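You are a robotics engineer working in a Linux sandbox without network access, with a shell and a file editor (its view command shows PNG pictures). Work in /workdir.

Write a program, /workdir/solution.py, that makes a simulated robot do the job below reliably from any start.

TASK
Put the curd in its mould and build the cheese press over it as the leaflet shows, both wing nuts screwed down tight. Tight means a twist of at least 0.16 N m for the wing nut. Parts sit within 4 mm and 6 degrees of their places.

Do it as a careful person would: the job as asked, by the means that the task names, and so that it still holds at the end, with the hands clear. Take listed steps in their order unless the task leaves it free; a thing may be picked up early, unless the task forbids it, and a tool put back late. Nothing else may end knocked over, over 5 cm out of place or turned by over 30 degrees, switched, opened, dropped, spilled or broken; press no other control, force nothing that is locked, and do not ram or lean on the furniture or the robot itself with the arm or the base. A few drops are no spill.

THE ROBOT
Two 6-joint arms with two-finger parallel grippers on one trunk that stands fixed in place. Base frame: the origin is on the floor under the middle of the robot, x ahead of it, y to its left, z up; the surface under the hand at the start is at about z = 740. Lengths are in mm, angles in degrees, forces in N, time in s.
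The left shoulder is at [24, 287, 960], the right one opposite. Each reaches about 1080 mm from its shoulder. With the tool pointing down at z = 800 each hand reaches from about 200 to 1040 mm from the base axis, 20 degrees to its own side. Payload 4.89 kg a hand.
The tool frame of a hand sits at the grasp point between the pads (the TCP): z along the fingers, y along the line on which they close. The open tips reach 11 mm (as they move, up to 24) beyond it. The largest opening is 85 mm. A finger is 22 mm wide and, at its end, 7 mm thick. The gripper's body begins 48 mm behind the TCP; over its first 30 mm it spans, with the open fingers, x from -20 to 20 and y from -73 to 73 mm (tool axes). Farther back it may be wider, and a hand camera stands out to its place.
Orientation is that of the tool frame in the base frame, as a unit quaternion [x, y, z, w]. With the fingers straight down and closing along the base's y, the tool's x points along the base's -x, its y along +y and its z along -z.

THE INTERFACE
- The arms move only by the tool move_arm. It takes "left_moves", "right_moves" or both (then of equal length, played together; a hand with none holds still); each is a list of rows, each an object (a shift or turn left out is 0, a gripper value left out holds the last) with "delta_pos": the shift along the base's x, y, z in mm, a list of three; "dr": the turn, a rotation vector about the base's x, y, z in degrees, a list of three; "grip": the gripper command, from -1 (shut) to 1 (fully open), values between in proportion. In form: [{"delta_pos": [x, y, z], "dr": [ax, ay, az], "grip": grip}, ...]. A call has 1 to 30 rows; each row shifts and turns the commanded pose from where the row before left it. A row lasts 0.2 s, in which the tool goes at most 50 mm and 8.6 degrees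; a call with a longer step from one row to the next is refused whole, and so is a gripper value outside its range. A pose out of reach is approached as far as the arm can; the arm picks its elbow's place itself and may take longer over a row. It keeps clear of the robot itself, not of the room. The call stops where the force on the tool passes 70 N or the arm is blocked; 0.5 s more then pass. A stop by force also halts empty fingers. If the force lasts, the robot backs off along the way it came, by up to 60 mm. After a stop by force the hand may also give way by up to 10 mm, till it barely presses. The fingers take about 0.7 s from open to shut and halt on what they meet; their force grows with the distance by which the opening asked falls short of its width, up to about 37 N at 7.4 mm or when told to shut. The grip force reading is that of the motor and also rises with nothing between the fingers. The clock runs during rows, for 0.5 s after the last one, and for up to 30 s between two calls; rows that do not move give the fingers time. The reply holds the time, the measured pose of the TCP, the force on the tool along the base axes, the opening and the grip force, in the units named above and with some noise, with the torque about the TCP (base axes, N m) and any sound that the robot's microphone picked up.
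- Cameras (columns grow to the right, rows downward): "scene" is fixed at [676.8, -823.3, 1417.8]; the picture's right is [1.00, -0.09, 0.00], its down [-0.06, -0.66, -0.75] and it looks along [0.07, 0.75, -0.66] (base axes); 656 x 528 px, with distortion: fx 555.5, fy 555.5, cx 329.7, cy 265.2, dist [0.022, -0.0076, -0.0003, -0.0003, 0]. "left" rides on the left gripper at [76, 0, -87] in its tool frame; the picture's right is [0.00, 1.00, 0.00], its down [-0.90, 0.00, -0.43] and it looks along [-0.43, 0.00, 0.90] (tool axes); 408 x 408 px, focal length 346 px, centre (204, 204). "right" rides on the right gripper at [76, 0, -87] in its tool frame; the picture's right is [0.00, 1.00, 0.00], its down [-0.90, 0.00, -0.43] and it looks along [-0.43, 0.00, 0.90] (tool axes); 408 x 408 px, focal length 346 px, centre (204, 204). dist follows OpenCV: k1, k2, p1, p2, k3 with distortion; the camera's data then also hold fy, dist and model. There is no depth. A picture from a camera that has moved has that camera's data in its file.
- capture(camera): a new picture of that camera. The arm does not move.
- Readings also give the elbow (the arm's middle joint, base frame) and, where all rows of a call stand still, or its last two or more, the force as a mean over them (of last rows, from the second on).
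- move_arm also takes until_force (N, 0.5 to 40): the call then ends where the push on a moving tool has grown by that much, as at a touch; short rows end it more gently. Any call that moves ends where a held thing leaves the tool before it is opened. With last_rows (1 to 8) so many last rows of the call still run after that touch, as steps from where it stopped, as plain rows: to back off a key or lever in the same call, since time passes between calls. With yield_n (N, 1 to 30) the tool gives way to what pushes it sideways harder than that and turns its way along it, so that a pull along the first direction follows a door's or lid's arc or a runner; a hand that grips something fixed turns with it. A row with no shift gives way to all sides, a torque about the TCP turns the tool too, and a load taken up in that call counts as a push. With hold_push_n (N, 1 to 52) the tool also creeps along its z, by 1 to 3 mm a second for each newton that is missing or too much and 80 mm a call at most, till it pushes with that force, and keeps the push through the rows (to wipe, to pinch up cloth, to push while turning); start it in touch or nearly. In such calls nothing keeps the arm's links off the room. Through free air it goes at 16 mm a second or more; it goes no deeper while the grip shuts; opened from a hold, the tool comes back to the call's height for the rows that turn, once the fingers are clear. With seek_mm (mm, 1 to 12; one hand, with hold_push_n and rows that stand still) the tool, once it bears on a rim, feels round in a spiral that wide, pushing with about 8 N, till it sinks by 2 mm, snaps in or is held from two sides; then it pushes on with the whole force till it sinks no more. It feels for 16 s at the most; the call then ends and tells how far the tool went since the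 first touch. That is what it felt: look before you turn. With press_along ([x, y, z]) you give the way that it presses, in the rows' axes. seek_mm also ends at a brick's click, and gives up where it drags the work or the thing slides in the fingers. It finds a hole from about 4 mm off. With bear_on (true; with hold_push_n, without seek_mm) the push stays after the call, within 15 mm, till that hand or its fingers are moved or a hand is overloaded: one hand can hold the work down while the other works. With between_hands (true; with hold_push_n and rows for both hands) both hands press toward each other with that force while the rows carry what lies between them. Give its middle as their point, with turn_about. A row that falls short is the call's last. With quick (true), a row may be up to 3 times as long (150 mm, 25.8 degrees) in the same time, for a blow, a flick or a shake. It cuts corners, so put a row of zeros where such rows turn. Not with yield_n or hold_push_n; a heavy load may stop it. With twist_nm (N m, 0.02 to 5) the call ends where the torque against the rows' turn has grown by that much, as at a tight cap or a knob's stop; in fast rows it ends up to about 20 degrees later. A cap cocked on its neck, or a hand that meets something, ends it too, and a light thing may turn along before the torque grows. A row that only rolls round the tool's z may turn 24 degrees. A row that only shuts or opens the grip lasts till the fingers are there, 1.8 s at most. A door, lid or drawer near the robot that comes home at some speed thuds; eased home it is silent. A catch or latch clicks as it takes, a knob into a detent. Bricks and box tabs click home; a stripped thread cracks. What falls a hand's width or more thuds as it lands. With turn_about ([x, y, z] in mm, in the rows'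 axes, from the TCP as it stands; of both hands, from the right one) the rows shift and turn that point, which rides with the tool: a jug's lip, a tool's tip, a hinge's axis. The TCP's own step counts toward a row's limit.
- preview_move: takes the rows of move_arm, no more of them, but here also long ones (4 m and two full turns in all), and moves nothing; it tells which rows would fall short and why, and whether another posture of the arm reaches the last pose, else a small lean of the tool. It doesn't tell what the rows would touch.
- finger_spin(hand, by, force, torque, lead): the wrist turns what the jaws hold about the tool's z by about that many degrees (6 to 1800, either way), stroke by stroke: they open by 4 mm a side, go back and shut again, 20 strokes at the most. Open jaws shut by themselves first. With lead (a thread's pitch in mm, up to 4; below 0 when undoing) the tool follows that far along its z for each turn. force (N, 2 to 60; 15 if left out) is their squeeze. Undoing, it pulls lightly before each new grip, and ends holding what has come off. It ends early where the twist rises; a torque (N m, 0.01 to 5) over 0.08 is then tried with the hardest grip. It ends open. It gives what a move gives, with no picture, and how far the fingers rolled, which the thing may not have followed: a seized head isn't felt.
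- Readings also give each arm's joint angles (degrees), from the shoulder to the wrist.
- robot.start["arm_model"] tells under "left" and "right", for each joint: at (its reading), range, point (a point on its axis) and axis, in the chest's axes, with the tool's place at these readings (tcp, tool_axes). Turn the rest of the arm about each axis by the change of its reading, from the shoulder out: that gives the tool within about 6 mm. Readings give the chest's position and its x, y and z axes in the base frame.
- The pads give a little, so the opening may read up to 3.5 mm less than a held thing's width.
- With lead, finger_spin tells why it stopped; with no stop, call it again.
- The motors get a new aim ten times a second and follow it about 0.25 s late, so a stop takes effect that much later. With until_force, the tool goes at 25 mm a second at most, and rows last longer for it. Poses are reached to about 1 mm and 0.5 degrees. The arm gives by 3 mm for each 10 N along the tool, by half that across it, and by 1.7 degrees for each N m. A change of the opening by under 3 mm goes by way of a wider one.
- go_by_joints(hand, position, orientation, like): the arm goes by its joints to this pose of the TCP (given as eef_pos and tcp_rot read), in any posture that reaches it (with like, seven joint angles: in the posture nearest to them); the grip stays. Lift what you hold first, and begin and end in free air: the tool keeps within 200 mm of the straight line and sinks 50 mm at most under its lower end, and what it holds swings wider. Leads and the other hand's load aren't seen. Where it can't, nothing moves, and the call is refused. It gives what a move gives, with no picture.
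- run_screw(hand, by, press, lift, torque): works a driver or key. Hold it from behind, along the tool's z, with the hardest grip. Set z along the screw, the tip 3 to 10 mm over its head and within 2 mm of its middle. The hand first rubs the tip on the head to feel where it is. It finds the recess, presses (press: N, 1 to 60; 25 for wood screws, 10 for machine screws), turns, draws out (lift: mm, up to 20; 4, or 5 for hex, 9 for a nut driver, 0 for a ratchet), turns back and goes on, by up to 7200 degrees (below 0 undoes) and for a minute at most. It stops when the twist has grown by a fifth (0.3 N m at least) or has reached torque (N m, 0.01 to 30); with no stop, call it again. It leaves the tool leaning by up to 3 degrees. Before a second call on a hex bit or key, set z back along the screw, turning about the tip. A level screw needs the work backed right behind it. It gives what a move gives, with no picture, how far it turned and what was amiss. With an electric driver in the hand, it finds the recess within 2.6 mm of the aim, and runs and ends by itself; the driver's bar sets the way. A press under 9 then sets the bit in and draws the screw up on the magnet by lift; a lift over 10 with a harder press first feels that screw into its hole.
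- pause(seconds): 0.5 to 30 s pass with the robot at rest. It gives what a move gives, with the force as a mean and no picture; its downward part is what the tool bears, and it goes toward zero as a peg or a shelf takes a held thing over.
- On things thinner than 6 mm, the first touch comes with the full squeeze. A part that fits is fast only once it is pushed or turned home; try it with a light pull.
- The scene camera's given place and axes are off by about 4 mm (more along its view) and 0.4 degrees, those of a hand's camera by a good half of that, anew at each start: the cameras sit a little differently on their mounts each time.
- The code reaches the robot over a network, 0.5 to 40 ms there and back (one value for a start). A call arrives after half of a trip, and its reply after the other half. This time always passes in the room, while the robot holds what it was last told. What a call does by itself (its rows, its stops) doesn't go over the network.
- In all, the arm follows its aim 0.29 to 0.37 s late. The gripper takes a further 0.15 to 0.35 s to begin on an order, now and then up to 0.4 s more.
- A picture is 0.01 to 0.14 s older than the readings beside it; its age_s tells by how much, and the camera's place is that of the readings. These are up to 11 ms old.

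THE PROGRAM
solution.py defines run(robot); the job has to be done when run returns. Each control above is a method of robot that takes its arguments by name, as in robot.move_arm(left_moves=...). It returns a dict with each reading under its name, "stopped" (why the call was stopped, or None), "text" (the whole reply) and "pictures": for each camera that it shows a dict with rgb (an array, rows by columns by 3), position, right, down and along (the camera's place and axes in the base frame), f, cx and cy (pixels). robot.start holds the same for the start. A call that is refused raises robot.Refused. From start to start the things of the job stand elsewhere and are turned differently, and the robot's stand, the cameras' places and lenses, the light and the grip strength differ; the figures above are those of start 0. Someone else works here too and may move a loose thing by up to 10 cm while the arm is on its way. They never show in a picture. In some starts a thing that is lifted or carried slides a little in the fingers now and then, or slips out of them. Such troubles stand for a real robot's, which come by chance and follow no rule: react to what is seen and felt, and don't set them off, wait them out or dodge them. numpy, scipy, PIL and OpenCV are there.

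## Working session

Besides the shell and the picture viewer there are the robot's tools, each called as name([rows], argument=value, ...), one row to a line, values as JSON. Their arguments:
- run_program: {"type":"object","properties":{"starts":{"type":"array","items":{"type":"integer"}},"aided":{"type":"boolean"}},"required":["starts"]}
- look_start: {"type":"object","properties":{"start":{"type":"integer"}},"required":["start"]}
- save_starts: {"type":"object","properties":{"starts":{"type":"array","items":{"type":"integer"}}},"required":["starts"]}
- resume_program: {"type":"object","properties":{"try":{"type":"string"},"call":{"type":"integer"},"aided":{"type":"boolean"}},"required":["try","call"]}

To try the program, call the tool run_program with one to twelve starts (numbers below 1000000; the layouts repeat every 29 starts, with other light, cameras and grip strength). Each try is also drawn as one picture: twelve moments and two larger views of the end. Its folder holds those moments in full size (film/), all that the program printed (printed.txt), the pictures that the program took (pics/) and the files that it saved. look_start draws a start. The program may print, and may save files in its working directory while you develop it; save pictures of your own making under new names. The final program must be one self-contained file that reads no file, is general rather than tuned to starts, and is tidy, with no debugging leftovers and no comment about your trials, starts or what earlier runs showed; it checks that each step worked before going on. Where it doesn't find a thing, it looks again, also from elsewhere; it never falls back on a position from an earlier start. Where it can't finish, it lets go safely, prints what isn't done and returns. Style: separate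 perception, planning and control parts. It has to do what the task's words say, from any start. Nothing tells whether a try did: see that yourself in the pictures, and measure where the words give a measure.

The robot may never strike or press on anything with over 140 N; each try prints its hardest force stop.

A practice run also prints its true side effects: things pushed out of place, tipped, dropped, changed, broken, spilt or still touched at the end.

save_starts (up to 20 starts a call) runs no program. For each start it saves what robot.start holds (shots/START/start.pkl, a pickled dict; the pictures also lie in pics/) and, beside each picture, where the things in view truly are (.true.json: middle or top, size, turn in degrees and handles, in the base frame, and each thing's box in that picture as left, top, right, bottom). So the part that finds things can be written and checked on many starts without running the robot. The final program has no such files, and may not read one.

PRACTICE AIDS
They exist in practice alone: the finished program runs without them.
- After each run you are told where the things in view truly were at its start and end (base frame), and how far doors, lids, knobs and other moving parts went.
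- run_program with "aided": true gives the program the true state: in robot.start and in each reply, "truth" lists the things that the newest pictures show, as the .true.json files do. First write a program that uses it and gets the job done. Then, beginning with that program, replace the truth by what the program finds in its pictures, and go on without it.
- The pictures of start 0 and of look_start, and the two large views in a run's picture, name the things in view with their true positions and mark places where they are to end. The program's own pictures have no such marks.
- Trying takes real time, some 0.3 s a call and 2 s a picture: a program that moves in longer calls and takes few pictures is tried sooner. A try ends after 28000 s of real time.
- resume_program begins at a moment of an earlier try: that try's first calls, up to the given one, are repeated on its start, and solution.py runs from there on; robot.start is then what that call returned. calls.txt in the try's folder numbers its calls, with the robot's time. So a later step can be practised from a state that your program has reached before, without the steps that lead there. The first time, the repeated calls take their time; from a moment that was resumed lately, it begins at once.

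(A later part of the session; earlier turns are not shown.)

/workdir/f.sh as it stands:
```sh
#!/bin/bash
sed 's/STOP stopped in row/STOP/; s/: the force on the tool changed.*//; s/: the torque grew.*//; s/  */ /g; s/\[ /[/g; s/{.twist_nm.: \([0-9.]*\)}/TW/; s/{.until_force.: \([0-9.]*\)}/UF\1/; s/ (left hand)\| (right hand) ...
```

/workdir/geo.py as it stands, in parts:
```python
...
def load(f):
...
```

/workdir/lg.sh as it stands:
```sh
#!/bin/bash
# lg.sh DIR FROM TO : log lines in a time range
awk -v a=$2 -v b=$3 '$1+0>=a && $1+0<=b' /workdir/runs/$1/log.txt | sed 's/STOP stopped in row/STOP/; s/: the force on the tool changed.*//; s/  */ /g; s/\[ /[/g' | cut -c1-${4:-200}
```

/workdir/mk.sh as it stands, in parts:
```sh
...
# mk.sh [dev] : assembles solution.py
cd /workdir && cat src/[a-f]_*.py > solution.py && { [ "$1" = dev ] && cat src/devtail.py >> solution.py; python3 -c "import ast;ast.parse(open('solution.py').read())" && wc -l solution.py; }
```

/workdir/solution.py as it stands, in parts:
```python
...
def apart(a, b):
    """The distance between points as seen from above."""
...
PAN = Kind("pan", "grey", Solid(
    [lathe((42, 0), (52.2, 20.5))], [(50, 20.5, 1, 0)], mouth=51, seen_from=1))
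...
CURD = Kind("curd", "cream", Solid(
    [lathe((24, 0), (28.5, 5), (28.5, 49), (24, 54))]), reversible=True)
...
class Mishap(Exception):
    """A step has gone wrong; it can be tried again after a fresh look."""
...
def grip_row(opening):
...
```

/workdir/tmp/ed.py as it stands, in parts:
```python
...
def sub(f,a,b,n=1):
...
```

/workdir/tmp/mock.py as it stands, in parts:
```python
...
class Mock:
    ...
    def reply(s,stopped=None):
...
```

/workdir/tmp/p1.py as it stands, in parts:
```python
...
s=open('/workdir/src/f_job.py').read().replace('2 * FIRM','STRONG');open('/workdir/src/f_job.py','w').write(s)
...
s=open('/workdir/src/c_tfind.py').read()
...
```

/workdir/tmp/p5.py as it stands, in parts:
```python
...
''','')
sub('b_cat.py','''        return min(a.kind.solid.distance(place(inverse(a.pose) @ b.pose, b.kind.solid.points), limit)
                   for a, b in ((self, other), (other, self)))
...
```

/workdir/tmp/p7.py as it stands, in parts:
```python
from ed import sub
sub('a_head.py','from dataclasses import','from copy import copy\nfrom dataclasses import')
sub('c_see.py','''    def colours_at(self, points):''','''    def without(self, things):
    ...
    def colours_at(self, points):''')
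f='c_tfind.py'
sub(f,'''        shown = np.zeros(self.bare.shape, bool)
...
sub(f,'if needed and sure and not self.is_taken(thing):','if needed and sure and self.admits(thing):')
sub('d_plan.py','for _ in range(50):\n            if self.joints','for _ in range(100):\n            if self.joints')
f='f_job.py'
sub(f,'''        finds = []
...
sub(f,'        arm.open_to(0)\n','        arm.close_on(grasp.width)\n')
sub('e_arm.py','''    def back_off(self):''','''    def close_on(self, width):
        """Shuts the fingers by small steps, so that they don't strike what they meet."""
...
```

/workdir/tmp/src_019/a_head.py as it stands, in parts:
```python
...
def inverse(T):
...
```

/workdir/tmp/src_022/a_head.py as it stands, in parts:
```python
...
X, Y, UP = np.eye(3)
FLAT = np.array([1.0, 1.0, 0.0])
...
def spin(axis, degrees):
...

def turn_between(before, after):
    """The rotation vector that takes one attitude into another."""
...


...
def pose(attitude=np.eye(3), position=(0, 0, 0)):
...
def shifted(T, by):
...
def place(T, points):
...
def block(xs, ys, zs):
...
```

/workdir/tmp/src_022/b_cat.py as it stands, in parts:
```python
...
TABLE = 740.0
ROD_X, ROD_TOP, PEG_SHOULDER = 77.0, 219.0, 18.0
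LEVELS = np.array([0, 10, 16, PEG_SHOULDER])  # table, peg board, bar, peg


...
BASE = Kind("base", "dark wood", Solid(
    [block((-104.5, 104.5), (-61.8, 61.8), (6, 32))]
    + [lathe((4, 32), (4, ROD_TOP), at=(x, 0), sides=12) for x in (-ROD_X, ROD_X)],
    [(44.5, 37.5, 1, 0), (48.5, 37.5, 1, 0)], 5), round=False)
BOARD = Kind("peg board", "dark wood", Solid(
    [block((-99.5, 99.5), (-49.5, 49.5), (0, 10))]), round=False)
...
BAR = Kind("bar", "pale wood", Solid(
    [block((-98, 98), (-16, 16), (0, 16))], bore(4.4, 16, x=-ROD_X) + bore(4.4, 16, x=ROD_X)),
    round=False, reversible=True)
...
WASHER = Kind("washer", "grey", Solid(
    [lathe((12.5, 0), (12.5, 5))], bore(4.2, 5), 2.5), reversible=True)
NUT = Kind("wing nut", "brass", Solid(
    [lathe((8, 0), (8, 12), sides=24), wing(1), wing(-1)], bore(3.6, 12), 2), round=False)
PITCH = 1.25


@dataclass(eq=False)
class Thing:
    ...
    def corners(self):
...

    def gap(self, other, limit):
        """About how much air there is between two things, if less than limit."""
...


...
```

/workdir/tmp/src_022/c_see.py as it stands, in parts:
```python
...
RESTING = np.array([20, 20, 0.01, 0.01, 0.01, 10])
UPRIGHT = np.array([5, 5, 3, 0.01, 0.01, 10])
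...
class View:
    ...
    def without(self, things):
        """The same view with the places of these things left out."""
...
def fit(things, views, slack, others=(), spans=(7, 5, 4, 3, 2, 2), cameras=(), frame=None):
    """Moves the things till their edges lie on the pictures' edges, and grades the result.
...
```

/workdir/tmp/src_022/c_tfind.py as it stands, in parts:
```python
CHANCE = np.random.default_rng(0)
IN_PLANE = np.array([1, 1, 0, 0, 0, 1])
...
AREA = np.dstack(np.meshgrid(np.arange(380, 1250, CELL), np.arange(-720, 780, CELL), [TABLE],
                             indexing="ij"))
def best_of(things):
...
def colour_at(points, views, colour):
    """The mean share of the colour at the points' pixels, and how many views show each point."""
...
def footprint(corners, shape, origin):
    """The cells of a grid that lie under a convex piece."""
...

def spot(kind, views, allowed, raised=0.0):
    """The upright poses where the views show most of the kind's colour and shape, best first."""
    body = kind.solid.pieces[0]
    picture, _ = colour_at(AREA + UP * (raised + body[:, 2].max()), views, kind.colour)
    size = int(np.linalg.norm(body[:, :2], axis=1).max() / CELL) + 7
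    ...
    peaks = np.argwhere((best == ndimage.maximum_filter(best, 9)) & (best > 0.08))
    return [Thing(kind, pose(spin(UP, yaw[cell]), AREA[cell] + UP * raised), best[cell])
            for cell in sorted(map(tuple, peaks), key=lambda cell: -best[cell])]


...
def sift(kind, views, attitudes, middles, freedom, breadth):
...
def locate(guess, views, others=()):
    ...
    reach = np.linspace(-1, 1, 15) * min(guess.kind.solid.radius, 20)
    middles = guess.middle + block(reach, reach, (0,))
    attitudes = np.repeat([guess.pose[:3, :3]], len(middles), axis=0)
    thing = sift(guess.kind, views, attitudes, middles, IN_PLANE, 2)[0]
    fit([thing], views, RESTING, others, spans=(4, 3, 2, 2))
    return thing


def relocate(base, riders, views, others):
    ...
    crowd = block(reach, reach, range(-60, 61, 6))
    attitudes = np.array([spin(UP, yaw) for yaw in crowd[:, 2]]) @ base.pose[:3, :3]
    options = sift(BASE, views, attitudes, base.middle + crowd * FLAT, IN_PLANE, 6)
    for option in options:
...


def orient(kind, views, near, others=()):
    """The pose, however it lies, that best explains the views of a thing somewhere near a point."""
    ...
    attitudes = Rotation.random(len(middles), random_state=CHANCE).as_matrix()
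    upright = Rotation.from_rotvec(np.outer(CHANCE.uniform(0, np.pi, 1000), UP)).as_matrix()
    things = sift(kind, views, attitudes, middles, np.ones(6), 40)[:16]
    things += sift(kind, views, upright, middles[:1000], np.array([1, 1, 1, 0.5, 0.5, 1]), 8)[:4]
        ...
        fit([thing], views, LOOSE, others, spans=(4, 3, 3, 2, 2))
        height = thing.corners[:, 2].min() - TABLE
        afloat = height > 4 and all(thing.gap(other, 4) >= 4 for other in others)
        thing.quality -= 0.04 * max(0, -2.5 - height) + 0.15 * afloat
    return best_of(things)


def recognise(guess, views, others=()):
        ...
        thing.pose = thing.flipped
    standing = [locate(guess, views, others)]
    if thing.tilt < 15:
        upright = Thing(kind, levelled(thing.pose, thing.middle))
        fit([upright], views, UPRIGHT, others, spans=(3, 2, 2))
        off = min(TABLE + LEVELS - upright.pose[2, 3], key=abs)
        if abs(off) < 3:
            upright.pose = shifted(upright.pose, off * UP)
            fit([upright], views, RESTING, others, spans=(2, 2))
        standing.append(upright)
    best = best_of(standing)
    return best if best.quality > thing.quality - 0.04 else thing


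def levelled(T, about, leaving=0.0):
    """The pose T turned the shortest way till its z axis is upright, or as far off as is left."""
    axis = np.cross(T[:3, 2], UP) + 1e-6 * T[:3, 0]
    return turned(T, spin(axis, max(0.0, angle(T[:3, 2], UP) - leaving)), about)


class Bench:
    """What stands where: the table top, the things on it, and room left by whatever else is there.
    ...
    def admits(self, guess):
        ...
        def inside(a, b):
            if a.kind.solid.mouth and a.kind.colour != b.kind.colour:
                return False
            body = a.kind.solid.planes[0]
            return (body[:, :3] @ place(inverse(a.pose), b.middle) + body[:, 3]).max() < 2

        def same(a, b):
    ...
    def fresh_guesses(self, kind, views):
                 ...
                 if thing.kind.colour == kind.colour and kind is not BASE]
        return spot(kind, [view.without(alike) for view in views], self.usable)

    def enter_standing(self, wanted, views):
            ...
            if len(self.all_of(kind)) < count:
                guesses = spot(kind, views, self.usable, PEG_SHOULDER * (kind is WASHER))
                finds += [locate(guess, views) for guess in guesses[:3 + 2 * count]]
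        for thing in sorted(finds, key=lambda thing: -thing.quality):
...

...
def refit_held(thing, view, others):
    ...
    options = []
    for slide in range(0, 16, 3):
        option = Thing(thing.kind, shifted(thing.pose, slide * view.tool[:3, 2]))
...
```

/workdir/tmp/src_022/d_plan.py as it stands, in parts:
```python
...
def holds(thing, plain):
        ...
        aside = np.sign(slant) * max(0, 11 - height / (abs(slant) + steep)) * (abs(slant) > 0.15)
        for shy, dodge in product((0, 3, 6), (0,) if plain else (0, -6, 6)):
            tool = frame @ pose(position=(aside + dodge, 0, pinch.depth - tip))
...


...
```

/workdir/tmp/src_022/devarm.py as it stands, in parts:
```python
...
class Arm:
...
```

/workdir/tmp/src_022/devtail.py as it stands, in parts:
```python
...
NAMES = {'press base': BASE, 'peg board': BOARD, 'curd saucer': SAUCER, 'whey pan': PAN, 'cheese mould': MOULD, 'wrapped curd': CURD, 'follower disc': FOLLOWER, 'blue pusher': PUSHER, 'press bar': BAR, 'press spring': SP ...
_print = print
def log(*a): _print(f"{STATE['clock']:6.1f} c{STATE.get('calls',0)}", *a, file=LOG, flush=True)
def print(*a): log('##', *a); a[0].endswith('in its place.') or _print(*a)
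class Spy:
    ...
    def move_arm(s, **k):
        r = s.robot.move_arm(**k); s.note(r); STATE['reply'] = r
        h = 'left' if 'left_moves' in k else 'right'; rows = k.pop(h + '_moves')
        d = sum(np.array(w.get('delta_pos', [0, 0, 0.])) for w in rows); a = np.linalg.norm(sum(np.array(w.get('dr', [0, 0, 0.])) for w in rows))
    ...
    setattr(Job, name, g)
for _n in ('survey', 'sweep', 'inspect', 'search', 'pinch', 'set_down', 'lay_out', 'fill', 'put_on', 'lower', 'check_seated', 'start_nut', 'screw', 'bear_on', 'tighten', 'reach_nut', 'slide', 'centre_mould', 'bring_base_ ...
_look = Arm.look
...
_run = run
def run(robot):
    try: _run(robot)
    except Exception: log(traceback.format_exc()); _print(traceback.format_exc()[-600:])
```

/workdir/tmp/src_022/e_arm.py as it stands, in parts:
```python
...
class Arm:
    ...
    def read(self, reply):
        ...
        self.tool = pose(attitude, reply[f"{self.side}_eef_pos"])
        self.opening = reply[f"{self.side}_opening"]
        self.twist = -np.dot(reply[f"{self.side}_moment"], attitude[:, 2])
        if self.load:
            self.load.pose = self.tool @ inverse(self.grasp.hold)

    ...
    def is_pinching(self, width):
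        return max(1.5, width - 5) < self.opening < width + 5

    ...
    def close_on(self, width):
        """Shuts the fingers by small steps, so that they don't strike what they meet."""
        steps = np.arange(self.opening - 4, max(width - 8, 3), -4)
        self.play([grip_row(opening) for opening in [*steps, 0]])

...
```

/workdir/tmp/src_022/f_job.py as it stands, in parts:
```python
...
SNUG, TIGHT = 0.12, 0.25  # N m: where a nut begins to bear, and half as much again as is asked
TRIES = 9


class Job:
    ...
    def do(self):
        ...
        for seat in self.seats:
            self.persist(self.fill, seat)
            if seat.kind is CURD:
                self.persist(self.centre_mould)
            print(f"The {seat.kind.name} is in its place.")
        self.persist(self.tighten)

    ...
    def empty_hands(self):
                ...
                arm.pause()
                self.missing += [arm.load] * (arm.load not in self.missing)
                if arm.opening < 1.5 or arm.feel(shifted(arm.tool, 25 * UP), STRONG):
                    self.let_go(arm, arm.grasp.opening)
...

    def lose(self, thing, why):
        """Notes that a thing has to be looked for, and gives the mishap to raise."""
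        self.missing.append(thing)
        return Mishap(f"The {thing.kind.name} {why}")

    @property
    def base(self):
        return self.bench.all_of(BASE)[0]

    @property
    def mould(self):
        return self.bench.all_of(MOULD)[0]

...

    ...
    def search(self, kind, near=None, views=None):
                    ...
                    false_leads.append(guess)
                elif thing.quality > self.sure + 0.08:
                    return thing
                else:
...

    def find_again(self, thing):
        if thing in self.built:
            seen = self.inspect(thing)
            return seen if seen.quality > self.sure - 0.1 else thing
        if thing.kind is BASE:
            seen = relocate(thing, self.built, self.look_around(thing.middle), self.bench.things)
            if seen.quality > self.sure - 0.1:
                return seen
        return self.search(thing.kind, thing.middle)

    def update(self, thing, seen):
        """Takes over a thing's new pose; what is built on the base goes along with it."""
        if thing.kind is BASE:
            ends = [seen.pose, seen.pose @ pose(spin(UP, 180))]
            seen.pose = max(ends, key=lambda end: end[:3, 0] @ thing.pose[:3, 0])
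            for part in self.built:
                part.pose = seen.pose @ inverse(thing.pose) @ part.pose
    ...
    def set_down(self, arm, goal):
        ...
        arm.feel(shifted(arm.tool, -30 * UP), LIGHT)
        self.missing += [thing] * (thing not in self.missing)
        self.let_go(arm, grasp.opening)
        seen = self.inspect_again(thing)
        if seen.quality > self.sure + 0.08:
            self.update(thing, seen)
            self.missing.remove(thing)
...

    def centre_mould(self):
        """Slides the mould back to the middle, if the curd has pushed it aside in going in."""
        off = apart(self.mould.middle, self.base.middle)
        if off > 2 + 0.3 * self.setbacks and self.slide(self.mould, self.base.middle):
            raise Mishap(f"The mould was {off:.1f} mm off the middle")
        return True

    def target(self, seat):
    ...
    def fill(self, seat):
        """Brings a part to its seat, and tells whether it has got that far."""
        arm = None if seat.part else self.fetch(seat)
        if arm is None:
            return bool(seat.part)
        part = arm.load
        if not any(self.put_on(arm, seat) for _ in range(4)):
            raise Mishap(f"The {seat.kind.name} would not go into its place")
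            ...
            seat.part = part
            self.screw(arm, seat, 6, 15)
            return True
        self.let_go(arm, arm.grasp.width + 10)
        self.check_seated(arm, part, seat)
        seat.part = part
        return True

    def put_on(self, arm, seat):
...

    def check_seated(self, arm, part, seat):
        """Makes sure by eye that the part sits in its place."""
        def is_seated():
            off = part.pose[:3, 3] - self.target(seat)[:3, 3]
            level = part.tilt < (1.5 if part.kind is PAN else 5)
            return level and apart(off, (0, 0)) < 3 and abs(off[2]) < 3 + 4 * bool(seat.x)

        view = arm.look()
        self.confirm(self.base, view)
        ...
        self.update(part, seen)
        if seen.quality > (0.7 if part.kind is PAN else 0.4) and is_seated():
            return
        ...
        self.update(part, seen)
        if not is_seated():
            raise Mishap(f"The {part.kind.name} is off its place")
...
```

```bash
cd /workdir && ./lg.sh 024_start207 205 232 | ./f.sh 160; echo; ./lg.sh 024_start207 329 358 | ./f.sh 160; echo;  ./lg.sh 024_start205 215 250 | ./f.sh 160
```

```text
 208.4 c89 l n22 d[315.3 11.6 -259. ] a36.1 -> [767.3 491.4 809.5] F[0.3 0.2 1.1] M[0.01, 0.02, 0.01] w23.1 g0.0 
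 209.4 c91 look v027 [767.1 491.7 809. ] F[0.1 -0.1 -1. ] M[-0.04, 0.0, -0.01]
 209.4 c91 refit pan q0.79 [796.2 425.1 750.2] z740.0 tilt0.0 yaw-5.5 | err[0.2 0.1 -0.8] foot740.0 tilt0 yaw-164.0
 210.3 c92 l n1 d[-1.4 0.5 1.2] a0.3 -> [766. 492.1 810.2] F[-0.5 0.1 -0.5] M[0.03, 0.01, -0.03] w23.1 g0.0 
 211.1 c93 l n1 d[-0.6 0.2 0.3] a0.3 -> [765. 492.7 811.1] F[-0.7 0.2 -0.3] M[0.05, -0.01, 0.0] w23.1 g0.0 
 213.9 c94 l n11 d[8.1 -17.8 -38.9] a0.6 UF5 -> [772.3 474.7 773.2] F[-0.7 -0.5 0.4] M[0.02, 0.02, -0.04] w23.1 g0.2 
 214.9 c96 look v028 [772.3 474.8 773.2] F[0.6 0.8 0. ] M[0.01, -0.03, -0.04]
 214.9 c96 refit pan q0.82 [796.5 424.9 750.2] z740.0 tilt0.0 yaw-5.5 | err[0.5 -0.1 -0.8] foot740.0 tilt0 yaw-164.0
 215.7 c97 l n1 d[0.8 -0.5 -2. ] a0.3 -> [772.8 473.7 771.4] F[-0.7 -0.9 -0.5] M[-0.01, 0.0, -0.03] w23.1 g0.0 
 216.5 c98 l n1 d[0.4 0.3 -0.7] a0.3 -> [773.2 474.8 771.4] F[0. 0.3 0.4] M[0.05, -0.01, 0.03] w23.1 g0.0 
 217.3 c99 l n1 d[0.2 -0.5 -0.7] a0.3 -> [773.1 473.9 770.3] F[0. 0.4 -0.1] M[0.02, -0.01, -0.02] w23.1 g0.1 
 224.3 c100 l n6 d[0. 0. 0.] -> [773.1 473.9 770.4] F[0.9 0.1 -0.1] M[-0.03, 0.0, 0.04] w3.8 g7.3 
 225.9 c101 l n4 d[0. 0. 15.] UF9.0 -> [772.9 474. 784.8] F[0.2 -0.5 -0.9] M[0.03, 0.03, 0.0] w3.8 g7.5 
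 225.9 c101 > put_on pan

 329.5 c156 look v041 [561.4 28.8 771.7] F[0. -0.1 0.2] M[0.01, -0.03, -0.02]
 329.5 c156 refit pan q0.82 [599.7 -11.3 750.2] z740.0 tilt0.0 yaw58.7 | err[-0.3 0.7 -0.8] foot740.0 tilt0 yaw146.0
 330.3 c157 r n1 d[0.4 -0.8 -0.9] a0.2 -> [561.8 27.7 771.4] F[-0.6 0.8 -0.2] M[-0.01, 0.0, -0.02] w23.4 g0.1 
 337.3 c158 r n6 d[0. 0. 0.] -> [561.8 27.6 771.4] F[0.3 0.5 0.3] M[0.0, 0.0, 0.03] w4.2 g6.3 
 338.7 c159 r n4 d[0. 0. 15.] UF9.0 -> [561.7 27.7 785.2] F[0.6 -0.2 -1. ] M[0.02, 0.04, -0.01] w4.2 g6.1 
 338.7 c159 > put_on pan
 342.7 c160 r n16 d[122.5 49.1 47.2] a10.4 -> [683. 77.4 832.5] F[0.9 0. -0.8] M[0.06, 0.03, 0.0] w4.2 g6.3 
 343.7 c162 look v042 [683.5 77.3 832.6] F[0.2 -0.4 -1.6] M[0.02, 0.0, -0.03]
 343.7 c162 refit_held pan q0.64 [730.8 43.1 804.7] z794.4 tilt0.2 yaw54.2 | err[3.8 -1.9 -5.3] foot797.0 tilt3 yaw156.0
 343.7 c162 refit base q0.80 [728.4 44.4 852.5] z740.0 tilt0.0 yaw94.3 | err[0.4 -0.6 2.5] foot740.0 tilt0 yaw-86.0
 345.2 c163 r n4 d[-2.4 1.7 -13.4] a0.2 UF3.0 -> [681.9 79.1 820.4] F[-0.2 -0.3 -1.4] M[0.06, 0.08, -0.02] w4.2 g6.8 
 346.0 c164 r n1 d[-0.6 -0.1 -0.9] a0.2 -> [680.3 78.3 818.5] F[0.6 0.1 -0.7] M[0.02, 0.07, 0.0] w4.2 g6.6 
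 346.8 c165 r n1 d[0.5 0.5 0.5] a0.3 -> [681.8 79.2 819.1] F[0.4 -1. -0.8] M[0.03, 0.04, -0.02] w4.2 g7.0 
 347.6 c166 r n1 d[-0.5 -0.1 0.1] a0.2 -> [681.1 78.7 819.2] F[0. 0.2 -0.6] M[0.01, 0.04, 0.0] w4.2 g6.8 
 347.6 c166 > lower pan 
 348.4 c167 r n1 d[0. 0. -3.4] UF3.0 -> [680.9 78.3 815.4] F[0.5 -0.4 -1.4] M[0.02, 0.03, 0.02] w4.2 g6.8 
 349.2 c168 r n1 d[0.1 0.5 0.5] a0.4 -> [681.3 79.3 816.3] F[0.7 0.1 -0.6] M[0.04, 0.03, 0.0] w4.2 g6.8 
 350.0 c169 r n1 d[-0.2 -0.2 -0.1] a0.4 -> [681.1 78.4 816.1] F[-0.4 -0.2 0. ] M[0.01, 0.01, 0.0] w4.2 g7.0 
 350.8 c170 r n1 d[-0. 0.4 0.1] a0.2 -> [680.8 79.7 816.8] F[0.7 -0.5 -1.2] M[0.02, 0.07, -0.04] w4.2 g6.4 
 351.6 c171 r n1 d[0.2 -0.5 -0.4] a0.2 -> [680.7 79.8 816.4] F[0.2 0.1 -1.2] M[0.04, 0.03, 0.02] w4.2 g6.6 
 352.4 c172 r n1 d[0.3 -0.5 -0.2] a0.2 -> [681.4 78.6 816. ] F[-0.5 -0.7 -1.4] M[0.06, 0.04, 0.0] w4.2 g6.4 
 353.1 c173 r n1 d[-0.2 0.3 0.1] a0.2 -> [681.2 78.7 815.7] F[0.3 -0.2 -0.6] M[0.04, 0.04, -0.02] w4.2 g6.5 
 354.1 c174 r n2 d[0. 0. -5.9] UF3.0 -> [680.3 78.8 809.7] F[0.5 0.7 -0.6] M[0.04, 0.08, 0.0] w4.2 g6.6 
 355.3 c175 r n1 d[0. 0. 0.] -> [680.3 78.8 809.7] F[-0.9 0.5 0.1] M[0.05, 0.0, -0.02] w14.0 g0.1 
 356.7 c176 r n4 d[-16.2 11.6 40.3] -> [664.2 90.3 850.4] F[-0.1 0.4 -0.5] M[-0.02, 0.02, -0.02] w14.0 g0.0 
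 356.7 c176 > check_seated pan pan
 357.7 c178 look v043 [664.4 90.2 850.2] F[-0.1 0.5 1. ] M[0.03, 0.01, -0.02]
 357.7 c178 refit base q0.74 [728. 44.4 852.5] z740.0 tilt0.0 yaw94.4 | err[0. -0.6 2.5] foot740.0 tilt0 yaw-86.0
 357.7 c178 refit pan q0.60 [726.9 46.5 784.2] z774.0 tilt0.0 yaw54.6 | err[1.9 -0.5 -2.8] foot773.0 tilt3 yaw156.0
 357.7 c178 > inspect pan

 215.8 c99 l n6 d[-0.1 1.5 -20.3] a0.1 UF3.0 -> [704.3 125.7 811.9] F[-0.7 -0.9 -1.4] M[0.09, 0.0, 0.02] w4.2 g28.1 
 215.8 c99 > lower pan 
 216.7 c100 l n1 d[0. 0. -2.7] UF3.0 -> [704.4 125.7 809.5] F[0.5 0.7 -1. ] M[0.06, 0.0, -0.01] w4.2 g28.5 
 217.9 c101 l n2 d[0. 0. -6.8] UF3.0 -> [704.4 125.8 806.1] F[0.4 0.2 -0.5] M[0.04, 0.01, -0.03] w4.2 g28.2 STOP 2
 220.9 c103 l n1 d[0. 0. 0.] -> [704.5 125.8 806.4] F[-0.3 0.7 0.2] M[-0.01, 0.01, -0.01] w14.3 g0.1 
 222.3 c104 l n4 d[-0.6 20.1 40.2] -> [703.5 146.5 846.7] F[-0.2 0.2 0.4] M[0.04, -0.02, 0.01] w14.3 g0.2 
 222.3 c104 > check_seated pan pan
 223.4 c106 look v030 [703.5 146.5 846.8] F[0.1 0.5 -0.4] M[0.01, -0.01, 0.01]
 223.4 c106 refit base q0.82 [705.7 71.3 852.5] z740.0 tilt0.0 yaw141.7 | err[-0.3 0.3 2.5] foot740.0 tilt0 yaw142.0
 223.4 c106 refit pan q0.78 [705.3 70.9 784.2] z774.0 tilt0.0 yaw1.6 | err[0.3 0.9 -0.8] foot774.0 tilt0 yaw55.0
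 223.4 c106 ## The pan is in its place.
 223.4 c106 > fill mould
 223.4 c106 > pinch mould w69/85 lean0
 228.3 c107 l n12 d[233.2 34.1 -3.4] a28.6 -> [937.6 180.2 843.3] F[0.3 0.2 0.5] M[0.02, 0.02, -0.03] w84.7 g0.0 
 229.3 c109 look v031 [937.6 180.3 843.2] F[-0.4 -0.6 0.5] M[0.01, 0.02, 0.01]
 229.3 c109 refit mould q0.74 [936. 180.5 777. ] z740.0 tilt0.0 yaw6.0 | err[0. -0.5 0. ] foot740.0 tilt0 yaw-88.0
 230.3 c110 l n1 d[-0.6 0.2 0.2] a0.2 -> [937.6 180.3 843.2] F[0. -0.2 -0.2] M[0.0, 0.02, 0.03] w84.7 g0.0 
 231.2 c111 l n1 d[-0.6 0.2 0.2] a0.2 -> [936.7 180.7 843.3] F[-0.8 0.3 0.6] M[0.01, -0.01, 0.03] w84.7 g0.0 
 234.0 c112 l n11 d[0. -0.1 -42.9] a0.3 UF5 -> [936.4 181. 801.1] F[-0.6 -0.3 0.2] M[0.02, -0.01, -0.01] w84.7 g0.1 
 235.1 c114 look v032 [936.4 181. 801.1] F[0.1 0.7 -0.2] M[-0.02, 0.02, 0.01]
 235.1 c114 refit mould q0.75 [935.9 180.5 777. ] z740.0 tilt0.0 yaw6.0 | err[-0.1 -0.5 0. ] foot740.0 tilt0 yaw-88.0
 236.0 c115 l n1 d[0.2 -0.3 -1.9] a0.3 -> [936.2 181. 799.1] F[-0.2 0.6 -0.8] M[0.0, -0.02, -0.01] w84.7 g0.0 
 236.9 c116 l n1 d[0.4 -0.3 -0.5] a0.3 -> [936.9 180.6 798.8] F[-0.3 0.3 -0.7] M[0.0, -0.02, 0.03] w84.7 g0.0 
 240.2 c117 l n6 d[0. 0. 0.] -> [936.9 180.6 798.6] F[-0.4 0.6 1.2] M[0.02, -0.02, 0.01] w67.4 g30.7 
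 241.6 c118 l n4 d[0. 0. 15.] UF9.0 -> [937.2 180.5 814.2] F[-0.6 -0.3 0.1] M[0.01, -0.01, -0.01] w67.4 g30.8 
 241.6 c118 > put_on mould
 246.8 c119 l n21 d[-231. -109.4 64.6] a0.6 -> [706. 72.5 878.3] F[-0.5 -0.7 -1.3] M[-0.02, -0.01, -0.01] w67.4 g31.5 
 247.8 c121 look v033 [706. 72.5 878.6] F[-0.5 -0.4 -0.5] M[0.02, 0.0, 0.0]
 247.8 c121 refit_held mould q0.41 [705.8 72.5 857. ] z820.0 tilt0.2 yaw-8.4 | err[1.8 -0.5 27. ] foot792.0 tilt1 yaw-87.0
 247.8 c121 refit base q0.88 [705.5 71.2 852.5] z740.0 tilt0.0 yaw141.4 | err[-0.5 0.2 2.5] foot740.0 tilt0 yaw142.0
 249.8 c122 l n6 d[-0. -1.4 -21. ] a0.2 UF3.0 -> [706.9 70.5 864.6] F[-0.2 -0.5 0.8] M[-0.05, 0.0, -0.03] w67.4 g30.8 STOP 6
```

```bash
cd /workdir && cat > tmp/g.py <<'E'
import re,glob,sys,collections
for run in sys.argv[1:]:
  R=collections.defaultdict(list)
  for f in sorted(glob.glob(f'/workdir/runs/{run}_start*/log.txt')):
    kind=None;prev=None
    for l in open(f):
        m=re.search(r'> pinch (.*) w(\d+)/(\d+)',l)
        if m: kind=(m.group(1),m.group(2))
        m=re.search(r'^ *([\d.]+) c\d+ +[lr] n(\d+) d\[0. 0. 0.\] a0.0  ->.* w([\d.]+) g([\d.]+)',l)
        if m and kind and prev:
            R[kind].append(f"{prev[1]:.1f}>{m.group(3)}:g{float(m.group(4)):.0f}/{float(m.group(1))-prev[0]:.0f}s");kind=None
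        m=re.search(r'^ *([\d.]+) c.* w([\d.]+) g',l)
        if m: prev=(float(m.group(1)),float(m.group(2)))
  for k,v in R.items(): print(k,' '.join(v[:18]))
E
python3 tmp/g.py 024; cat tmp/rg0.txt; ls tmp/old*
```

```text
('base', '8') 27.1>7.5:g28/2s
('pan', '4') 22.8>4.2:g29/2s 22.8>4.2:g29/2s 22.5>4.8:g25/3s 23.3>4.7:g30/3s 22.7>4.3:g36/2s 22.8>4.4:g34/2s 23.2>4.5:g20/3s 22.7>4.3:g29/4s 22.8>4.1:g19/2s 23.1>3.8:g7/7s 22.6>4.7:g25/4s 23.4>4.2:g6/7s 85.3>85.3:g0/1s 23.4>5.0:g26/2s 22.8>4.3:g37/3s
('mould', '69') 85.2>67.7:g31/2s 85.3>68.8:g31/2s 84.8>68.8:g27/2s 85.2>67.8:g31/2s 14.0>14.0:g0/1s 85.3>68.9:g36/3s 85.1>68.1:g22/2s 84.7>67.4:g31/3s 84.9>68.7:g30/2s 85.3>68.2:g21/2s 13.8>13.8:g0/1s 84.6>68.6:g38/3s
('curd', '57') 76.1>56.7:g31/3s 76.1>56.6:g31/2s 75.7>55.8:g27/2s 75.9>57.2:g32/2s 76.0>56.8:g31/2s 76.1>56.4:g32/2s 76.1>56.4:g32/2s 76.7>55.7:g32/4s 76.4>56.2:g32/2s 76.3>56.8:g32/2s 75.8>56.4:g38/2s 77.0>56.0:g36/2s 76.1>56.4:g37/2s 76.9>56.9:g22/2s 76.0>56.3:g31/3s 75.9>55.9:g21/3s 76.5>56.8:g26/3s 76.1>56.9:g39/3s
('follower', '14') 33.1>13.9:g32/4s 32.8>14.2:g32/2s 33.4>14.0:g28/4s 33.0>13.5:g33/4s 33.0>14.2:g34/3s 33.5>14.1:g38/4s 33.3>14.0:g22/2s 32.8>13.5:g32/2s 33.0>13.7:g22/2s 32.7>13.7:g25/3s 32.8>13.7:g39/2s
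('pusher', '46') 64.6>45.6:g31/4s 65.1>44.1:g30/3s 65.5>45.2:g31/2s 65.4>45.8:g30/2s 64.9>44.7:g26/3s 65.2>44.8:g31/2s 65.2>46.2:g37/3s 65.3>46.0:g38/3s 65.5>45.2:g37/2s 65.1>45.9:g22/2s 65.5>45.8:g31/2s 65.1>45.6:g21/2s 64.8>45.1:g26/2s 65.3>44.7:g39/3s
('bar', '32') 50.9>31.9:g31/3s 50.9>31.6:g31/4s 51.3>31.9:g31/3s 51.1>32.0:g31/2s 55.7>55.7:g0/1s 50.9>32.1:g31/3s 51.4>32.0:g31/3s 42.1>31.7:g28/2s 50.7>32.1:g27/3s 51.3>31.9:g32/2s 50.8>32.0:g32/2s 51.4>32.2:g32/2s 51.0>32.1:g36/2s 50.7>31.9:g38/2s 50.9>32.3:g38/2s 56.1>56.1:g0/1s 51.1>32.0:g37/2s 51.2>32.0:g37/2s
('spring', '18') 36.0>16.9:g26/4s 36.1>17.8:g32/2s 36.8>18.0:g31/2s 36.5>17.4:g31/3s 37.1>17.8:g29/3s 36.9>17.8:g29/3s 36.5>17.6:g30/3s 35.8>17.7:g28/2s 37.0>16.8:g26/2s 36.8>17.8:g28/2s 36.7>16.7:g31/3s 36.1>16.2:g29/2s 36.6>16.3:g32/2s 36.8>16.7:g33/2s 37.0>17.5:g34/3s 36.1>18.1:g39/3s 36.7>17.3:g38/4s 36.7>16.6:g34/2s
('washer', '25') 44.1>24.7:g31/2s 43.9>24.8:g31/2s 43.9>24.3:g32/2s 44.2>24.6:g31/3s 43.9>24.4:g30/2s 44.4>24.7:g31/3s 44.0>24.8:g31/2s 43.9>24.4:g26/3s 44.5>24.7:g27/2s 44.4>24.9:g31/3s 43.8>23.6:g31/2s 44.5>24.8:g32/2s 43.8>24.8:g32/3s 44.0>25.0:g38/2s 45.0>24.6:g37/2s 44.2>24.6:g36/2s 44.1>24.3:g37/2s 44.0>0.1:g30/2s
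('wing nut', '16') 35.3>15.9:g31/3s 35.6>16.0:g32/2s 34.8>15.9:g20/3s 35.5>16.0:g32/2s 35.0>16.0:g32/2s 35.5>15.7:g32/2s 35.8>15.9:g32/2s 35.2>15.8:g28/2s 35.0>16.1:g27/3s 35.3>16.0:g32/2s 35.7>15.6:g32/2s 35.6>16.0:g32/2s 35.2>15.8:g39/3s 35.3>15.9:g38/3s 35.6>16.0:g39/2s 35.7>16.1:g23/2s 34.8>15.9:g22/3s 35.3>15.7:g22/2s
('follower', '59') 78.1>58.2:g31/2s
('wing nut', '42') 61.3>42.0:g32/2s 61.1>26.9:g27/2s 61.1>42.3:g28/2s 61.2>41.9:g27/3s 61.3>42.3:g27/2s 61.3>42.2:g22/2s 61.4>42.4:g21/2s 61.2>42.0:g28/3s 60.9>41.8:g39/2s
('wing nut', '19') 37.5>15.9:g27/4s
('wing nut', '21') 40.1>20.4:g27/3s
('wing nut', '4') 22.4>3.8:g28/3sls: cannot access 'tmp/old*': No such file or directory
```

```bash
cd /workdir/tmp && cat ed.py && cat > p8.py <<'E'
from ed import sub
# A: closing
sub('e_arm.py','''        steps = np.arange(self.opening - 4, max(width - 8, 3), -4)''','''        steps = np.arange(self.opening - 4, max(width - 8, 5.5), -4)''')
sub('e_arm.py','''        self.opening = reply[f"{self.side}_opening"]
''','''        self.opening = reply[f"{self.side}_opening"]
        self.squeeze = reply[f"{self.side}_grasp_force"]
''')
sub('e_arm.py','''        return max(1.5, width - 5) < self.opening < width + 5''','''        return max(1.5, width - 5) < self.opening < width + 5 and self.squeeze > 12''')
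# C
sub('d_plan.py','product((0, 3, 6), (0,) if plain','product((0, 2, 4, 6), (0,) if plain')
# F
sub('c_tfind.py','for slide in range(0, 16, 3):','for slide in np.arange(0, max(16, thing.kind.solid.half[2]), 3):')
# B
sub('b_cat.py','''ROD_X, ROD_TOP, PEG_SHOULDER = 77.0, 219.0, 18.0
LEVELS = np.array([0, 10, 16, PEG_SHOULDER])  # table, peg board, bar, peg
''','''ROD_X, ROD_TOP, PEG_SHOULDER = 77.0, 219.0, 18.0
''')
sub('b_cat.py','''PITCH = 1.25
''','''PITCH = 1.25
FLAT_TOPS = {BOARD: 10, BAR: 16, BASE: 34}
LEVELS = np.array([0, PEG_SHOULDER, *FLAT_TOPS.values()])  # the heights at which things come to lie
''')
sub('b_cat.py','''    def gap(self, other, limit):''','''    def depth(self, points):
        """How deep the points reach into the thing's main piece; below 0 if they stay outside."""
        planes = self.kind.solid.planes[0]
        return -np.min(np.max(place(inverse(self.pose), points) @ planes[:, :3].T + planes[:, 3], -1))

    def gap(self, other, limit):''')
sub('c_tfind.py','''            if a.kind.solid.mouth and a.kind.colour != b.kind.colour:
                return False
            body = a.kind.solid.planes[0]
            return (body[:, :3] @ place(inverse(a.pose), b.middle) + body[:, 3]).max() < 2
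''','''            may_hold = a.kind.solid.mouth and a.kind.colour != b.kind.colour
            return a.depth(b.middle) > -2 and not may_hold
''')
sub('c_tfind.py','''    middles = guess.middle + block(reach, reach, (0,))
    attitudes = np.repeat([guess.pose[:3, :3]], len(middles), axis=0)
    thing = sift(guess.kind, views, attitudes, middles, IN_PLANE, 2)[0]
    fit([thing], views, RESTING, others, spans=(4, 3, 2, 2))
    return thing
''','''    crowd = block(reach, reach, range(0, 180, 15 if guess.kind is NUT else 180))
    attitudes = turns(crowd[:, 2]) @ guess.pose[:3, :3]
    thing = sift(guess.kind, views, attitudes, guess.middle + crowd * FLAT, IN_PLANE, 2)[0]
    fit([thing], views, RESTING, others, spans=(4, 3, 2, 2))
    return thing
''')
sub('c_tfind.py','''    attitudes = np.array([spin(UP, yaw) for yaw in crowd[:, 2]]) @ base.pose[:3, :3]
''','''    attitudes = turns(crowd[:, 2]) @ base.pose[:3, :3]
''')
sub('c_tfind.py','''    upright = Rotation.from_rotvec(np.outer(CHANCE.uniform(0, np.pi, 1000), UP)).as_matrix()
''','''    upright = turns(CHANCE.uniform(0, 180, 1000))
''')
sub('a_head.py','''def turn_between(''','''def turns(yaws):
    """The attitudes for several turns about the vertical."""
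    return Rotation.from_rotvec(np.outer(yaws, UP), degrees=True).as_matrix()


def turn_between(''')
sub('c_tfind.py','''        height = thing.corners[:, 2].min() - TABLE
        afloat = height > 4 and all(thing.gap(other, 4) >= 4 for other in others)
        thing.quality -= 0.04 * max(0, -2.5 - height) + 0.15 * afloat
''','''        thing.quality -= misfit(thing, others)
''')
sub('c_tfind.py','''def orient(kind''','''def misfit(thing, others):
    """What speaks against a pose: that it is sunk in, or afloat or aslant with nothing to lean on."""
    height = thing.corners[:, 2].min() - TABLE
    near = [other for other in others if thing.gap(other, 4) < 4]
    depths = [other.depth(thing.points) for other in near if not other.kind.solid.mouth]
    aslant = thing.kind.reversible and 12 < thing.tilt % 90 < 78
    return 0.04 * max(0, max([-height] + depths) - 2.5) + 0.15 * (not near and (height > 4 or aslant))


def orient(kind''')
sub('c_tfind.py','''    standing = [locate(guess, views, others)]
    if thing.tilt < 15:
        upright = Thing(kind, levelled(thing.pose, thing.middle))
        fit([upright], views, UPRIGHT, others, spans=(3, 2, 2))
        off = min(TABLE + LEVELS - upright.pose[2, 3], key=abs)
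        if abs(off) < 3:
            upright.pose = shifted(upright.pose, off * UP)
            fit([upright], views, RESTING, others, spans=(2, 2))
        standing.append(upright)
    best = best_of(standing)
''','''    upright = Thing(kind, levelled(thing.pose, thing.middle))
    rests = [Thing(kind, shifted(upright.pose, UP * rise))
             for rise in TABLE + LEVELS - upright.pose[2, 3]]
    starts = [guess] + [rest for rest in rests if not misfit(rest, others)]
    standing = [locate(start, views, others) for start in starts]
    if thing.tilt < 15:
        fit([upright], views, UPRIGHT, others, spans=(3, 2, 2))
        rise = min(TABLE + LEVELS - upright.pose[2, 3], key=abs)
        if abs(rise) < 3:
            upright.pose = shifted(upright.pose, rise * UP)
            fit([upright], views, RESTING, others, spans=(2, 2))
        if np.abs(upright.corners - thing.corners).max() < 1.3:
            thing = upright
        standing.append(upright)
    for option in standing:
        option.quality -= misfit(option, others)
    best = best_of(standing)
''')
# E
sub('c_tfind.py','''def spot(kind, views, allowed, raised=0.0):''','''def spot(kind, views, allowed, ground):''')
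sub('c_tfind.py','''colour_at(AREA + UP * (raised + body[:, 2].max()), views, kind.colour)''','''colour_at(ground + UP * body[:, 2].max(), views, kind.colour)''')
sub('c_tfind.py','''pose(spin(UP, yaw[cell]), AREA[cell] + UP * raised), best[cell])''','''pose(spin(UP, yaw[cell]), ground[cell]), best[cell])''')
sub('c_tfind.py','''                guesses = spot(kind, views, self.usable, PEG_SHOULDER * (kind is WASHER))
''','''                ground = AREA + UP * PEG_SHOULDER * (kind is WASHER)
                guesses = spot(kind, views, self.usable, ground)
''')
sub('c_tfind.py','''        return spot(kind, [view.without(alike) for view in views], self.usable)
''','''        ground = AREA.copy()
        for thing in self.things:
            if thing.kind in FLAT_TOPS and thing.pose[2, 3] < TABLE + 3:
                under = footprint(thing.corners, ground.shape[:2], AREA[0, 0])
                ground[under, 2] = TABLE + FLAT_TOPS[thing.kind]
        return spot(kind, [view.without(alike) for view in views], self.usable, ground)
''')
E
ls old*; pgrep -f rg.py
```

```text
import re,sys
def sub(f,a,b,n=1):
    p='/workdir/src/'+f;s=open(p).read()
    assert s.count(a)>=1,(f,a)
    assert n!=1 or s.count(a)==1,(f,a,s.count(a))
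    open(p,'w').write(s.replace(a,b))
6995
6997ls: cannot access 'old*': No such file or directory
```

```bash
cd /workdir/tmp && cat >> p8.py <<'E'
# D
sub('f_job.py','''            self.persist(self.fill, seat)
            if seat.kind is CURD:
                self.persist(self.centre_mould)
''','''            self.persist(self.build_up_to, seat)
''')
sub('f_job.py','''                self.missing += [arm.load] * (arm.load not in self.missing)
''','''                self.miss(*self.unfastened, arm.load)
''')
sub('f_job.py','''    def lose(self, thing, why):
        """Notes that a thing has to be looked for, and gives the mishap to raise."""
        self.missing.append(thing)
''','''    def miss(self, *things):
        self.missing += [thing for thing in things if thing not in self.missing]

    def lose(self, thing, why):
        """Notes that a thing has to be looked for, and gives the mishap to raise."""
        self.miss(thing)
''')
sub('f_job.py','''        self.missing += [thing] * (thing not in self.missing)
''','''        self.miss(thing)
''')
sub('f_job.py','''        self.missing.append(thing)
        try:''','''        self.miss(thing)
        try:''')
sub('f_job.py','''    @property
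    def loose(self):''','''    @property
    def unfastened(self):
        """The built part that a knock could still shift: the pan, then the mould till a bar is on."""
        return [] if any(part.kind is BAR for part in self.built) else self.built[:2][-1:]

    @property
    def loose(self):''')
sub('f_job.py','''            return seen if seen.quality > self.sure - 0.1 else thing
''','''            if seen.quality > 0.25 or thing is not self.built[-1]:
                return seen if seen.quality > self.sure - 0.1 else thing
''')
sub('f_job.py','''                elif thing.quality > self.sure + 0.08:
                    return thing''','''                elif thing.quality > BEYOND_DOUBT:
                    return thing''')
sub('f_job.py','''        if seen.quality > self.sure + 0.08:
            self.update''','''        if seen.quality > BEYOND_DOUBT:
            self.update''')
sub('f_job.py','''TRIES = 9
''','''BEYOND_DOUBT = 0.58  # the grade at which a search ends
TRIES = 9
''')
sub('f_job.py','''    def centre_mould(self):
        """Slides the mould back to the middle, if the curd has pushed it aside in going in."""
        off = apart(self.mould.middle, self.base.middle)
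        if off > 2 + 0.3 * self.setbacks and self.slide(self.mould, self.base.middle):
            raise Mishap(f"The mould was {off:.1f} mm off the middle")
        return True
''','''    def build_up_to(self, seat):
        """Does what the stack needs next, and tells whether this seat is filled by then."""
        if not seat.part:
            self.straighten()
            self.fill(self.seats[len(self.built)])
        return bool(seat.part)

    def straighten(self):
        """Takes back a pan or an empty mould that is off its place; a full mould is slid back."""
        for part in self.unfastened:
            seat, off = self.seats[self.built.index(part)], apart(part.middle, self.base.middle)
            if part is self.built[-1]:
                seat.part = part if self.is_seated(part, seat) else None
            elif off > 2 + 0.3 * self.setbacks and self.slide(part, self.base.middle):
                raise Mishap(f"The mould was {off:.1f} mm off the middle")
''')
sub('f_job.py','''        """Brings a part to its seat, and tells whether it has got that far."""
        arm = None if seat.part else self.fetch(seat)
        if arm is None:
            return bool(seat.part)
        part = arm.load
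''','''        """Brings a part to its seat, unless one has to be moved out of the way first."""
        arm = self.fetch(seat)
        if arm is None:
            return
        part = arm.load
''')
sub('f_job.py','''            self.screw(arm, seat, 6, 15)
            return True
        self.let_go(arm, arm.grasp.width + 10)
        self.check_seated(arm, part, seat)
        seat.part = part
        return True
''','''            self.screw(arm, seat, 6, 15)
        else:
            self.let_go(arm, arm.grasp.width + 10)
            self.check_seated(arm, part, seat)
            seat.part = part
''')
sub('f_job.py','''    def check_seated(self, arm, part, seat):
        """Makes sure by eye that the part sits in its place."""
        def is_seated():
            off = part.pose[:3, 3] - self.target(seat)[:3, 3]
            level = part.tilt < (1.5 if part.kind is PAN else 5)
            return level and apart(off, (0, 0)) < 3 and abs(off[2]) < 3 + 4 * bool(seat.x)

''','''    def is_seated(self, part, seat):
        off = part.pose[:3, 3] - self.target(seat)[:3, 3]
        level = part.tilt < (1.5 if part.kind is PAN else 5)
        return level and apart(off, (0, 0)) < 3 and abs(off[2]) < 3 + 4 * bool(seat.x)

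    def check_seated(self, arm, part, seat):
        """Makes sure by eye that the part sits in its place."""
''')
sub('f_job.py','''else 0.4) and is_seated():''','''else 0.4) and self.is_seated(part, seat):''')
sub('f_job.py','''        if not is_seated():''','''        if not self.is_seated(part, seat):''')
sub('devtail.py',"'centre_mould'","'straighten'")
E
python3 p8.py; cd ..; ./mk.sh; awk 'length>100' solution.py; sleep 240; ls tmp/old*; cat tmp/rg0.txt
```

```text
2074 solution.py
        return -np.min(np.max(place(inverse(self.pose), points) @ planes[:, :3].T + planes[:, 3], -1))
    """What speaks against a pose: that it is sunk in, or afloat or aslant with nothing to lean on."""
    return 0.04 * max(0, max([-height] + depths) - 2.5) + 0.15 * (not near and (height > 4 or aslant))
        """The built part that a knock could still shift: the pan, then the mould till a bar is on."""ls: cannot access 'tmp/old*': No such file or directory
```

```bash
cd /workdir/tmp && cat > p9.py <<'E'
from ed import sub
sub('f_job.py','self.miss(*self.unfastened, arm.load)','self.miss(arm.load, *self.unfastened)')
sub('f_job.py','''        """The built part that a knock could still shift: the pan, then the mould till a bar is on."""''','''        """What a knock could still shift: the pan, then the mould till a bar is on."""''')
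sub('b_cat.py','''        return -np.min(np.max(place(inverse(self.pose), points) @ planes[:, :3].T + planes[:, 3], -1))
''','''        heights = place(inverse(self.pose), points) @ planes[:, :3].T + planes[:, 3]
        return -heights.max(axis=-1).min()
''')
sub('c_tfind.py','''    """What speaks against a pose: that it is sunk in, or afloat or aslant with nothing to lean on."""''','''    """What speaks against a pose: being sunk in, or afloat or aslant with nothing to lean on."""''')
sub('c_tfind.py','''    aslant = thing.kind.reversible and 12 < thing.tilt % 90 < 78
    return 0.04 * max(0, max([-height] + depths) - 2.5) + 0.15 * (not near and (height > 4 or aslant))
''','''    needs_prop = height > 4 or thing.kind.reversible and 12 < thing.tilt % 90 < 78
    return 0.04 * max(0, max([-height] + depths) - 2.5) + 0.15 * (needs_prop and not near)
''')
sub('c_tfind.py','''            if thing.kind in FLAT_TOPS and thing.pose[2, 3] < TABLE + 3:
                under = footprint(thing.corners, ground.shape[:2], AREA[0, 0])
                ground[under, 2] = TABLE + FLAT_TOPS[thing.kind]
''','''            if thing.kind in FLAT_TOPS:
                under = footprint(thing.corners, ground.shape[:2], AREA[0, 0])
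                ground[under, 2] = ground[under, 2].clip(thing.pose[2, 3] + FLAT_TOPS[thing.kind])
''')
sub('f_job.py','''    def find_again(self, thing):
        if thing in self.built:
            seen = self.inspect(thing)
            if seen.quality > 0.25 or thing is not self.built[-1]:
                return seen if seen.quality > self.sure - 0.1 else thing
        if thing.kind is BASE:
            seen = relocate(thing, self.built, self.look_around(thing.middle), self.bench.things)
            if seen.quality > self.sure - 0.1:
                return seen
''','''    def find_again(self, thing):
        """Looks where the thing is likeliest to be, then all around."""
        if thing in self.built:
            seen = self.inspect(thing)
            if seen.quality > 0.25 or thing is not self.built[-1]:
                return seen if seen.quality > self.sure - 0.1 else thing
        elif thing.kind is BASE:
            seen = relocate(thing, self.built, self.look_around(thing.middle), self.bench.things)
            if seen.quality > self.sure - 0.1:
                return seen
        elif thing.kind is self.next_seat.kind:
            in_seat = Thing(thing.kind, self.target(self.next_seat))
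            seen = self.inspect(in_seat) if apart(thing.middle, in_seat.middle) < 20 else in_seat
            if seen.quality > self.sure and self.is_seated(seen, self.next_seat):
                return seen
''')
sub('f_job.py','''    @property
    def unfastened(self):''','''    @property
    def next_seat(self):
        return next(seat for seat in self.seats if not seat.part)

    @property
    def unfastened(self):''')
sub('f_job.py','''            self.straighten()
            self.fill(self.seats[len(self.built)])
''','''            self.straighten()
            self.fill(self.next_seat)
''')
sub('f_job.py','''        arm = self.fetch(seat)
        if arm is None:
            return
''','''        for part in self.loose:
            if part.kind is seat.kind is not NUT and self.is_seated(part, seat):
                seat.part = part  # it has dropped into its place
                return
        arm = self.fetch(seat)
        if arm is None:
            return
''')
sub('devtail.py','''        r = s.robot.move_arm(**k); s.note(r); STATE['reply'] = r
''','''        h = 'left' if 'left_moves' in k else 'right'; rows = k[h + '_moves']; arm = [a for a in STATE['job'].arms.values() if a.side == h][0]
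        if DROP and arm.load and len(k) == 1 and len(rows) > 8 and DICE.random() < DROP:
            i = DICE.integers(1, len(rows)); log(f'## DROP {arm.load.kind.name} at row {i}/{len(rows)}')
            s.robot.move_arm(**{h + '_moves': rows[:i] + [dict(rows[i], **grip_row(min(85, arm.opening + 10)))] + rows[i + 1:i + 4]})
            k = {h + '_moves': [{}, {}, grip_row(0)]}
        r = s.robot.move_arm(**k); s.note(r); STATE['reply'] = r
''')
sub('devtail.py','''_print = print
''','''_print = print; DROP = 0; DICE = None
''')
sub('devtail.py','''def run(robot):
''','''def run(robot):
    global DICE; DICE = np.random.default_rng(int(robot.start['pictures']['left']['rgb'].sum()))
''')
E
python3 p9.py; cd ..; ./mk.sh; awk 'length>100' solution.py; ls tmp/old*; cat tmp/rg0.txt
```

```text
2089 solution.py
tmp/old0.pkl
tmp/old1.pkl
```

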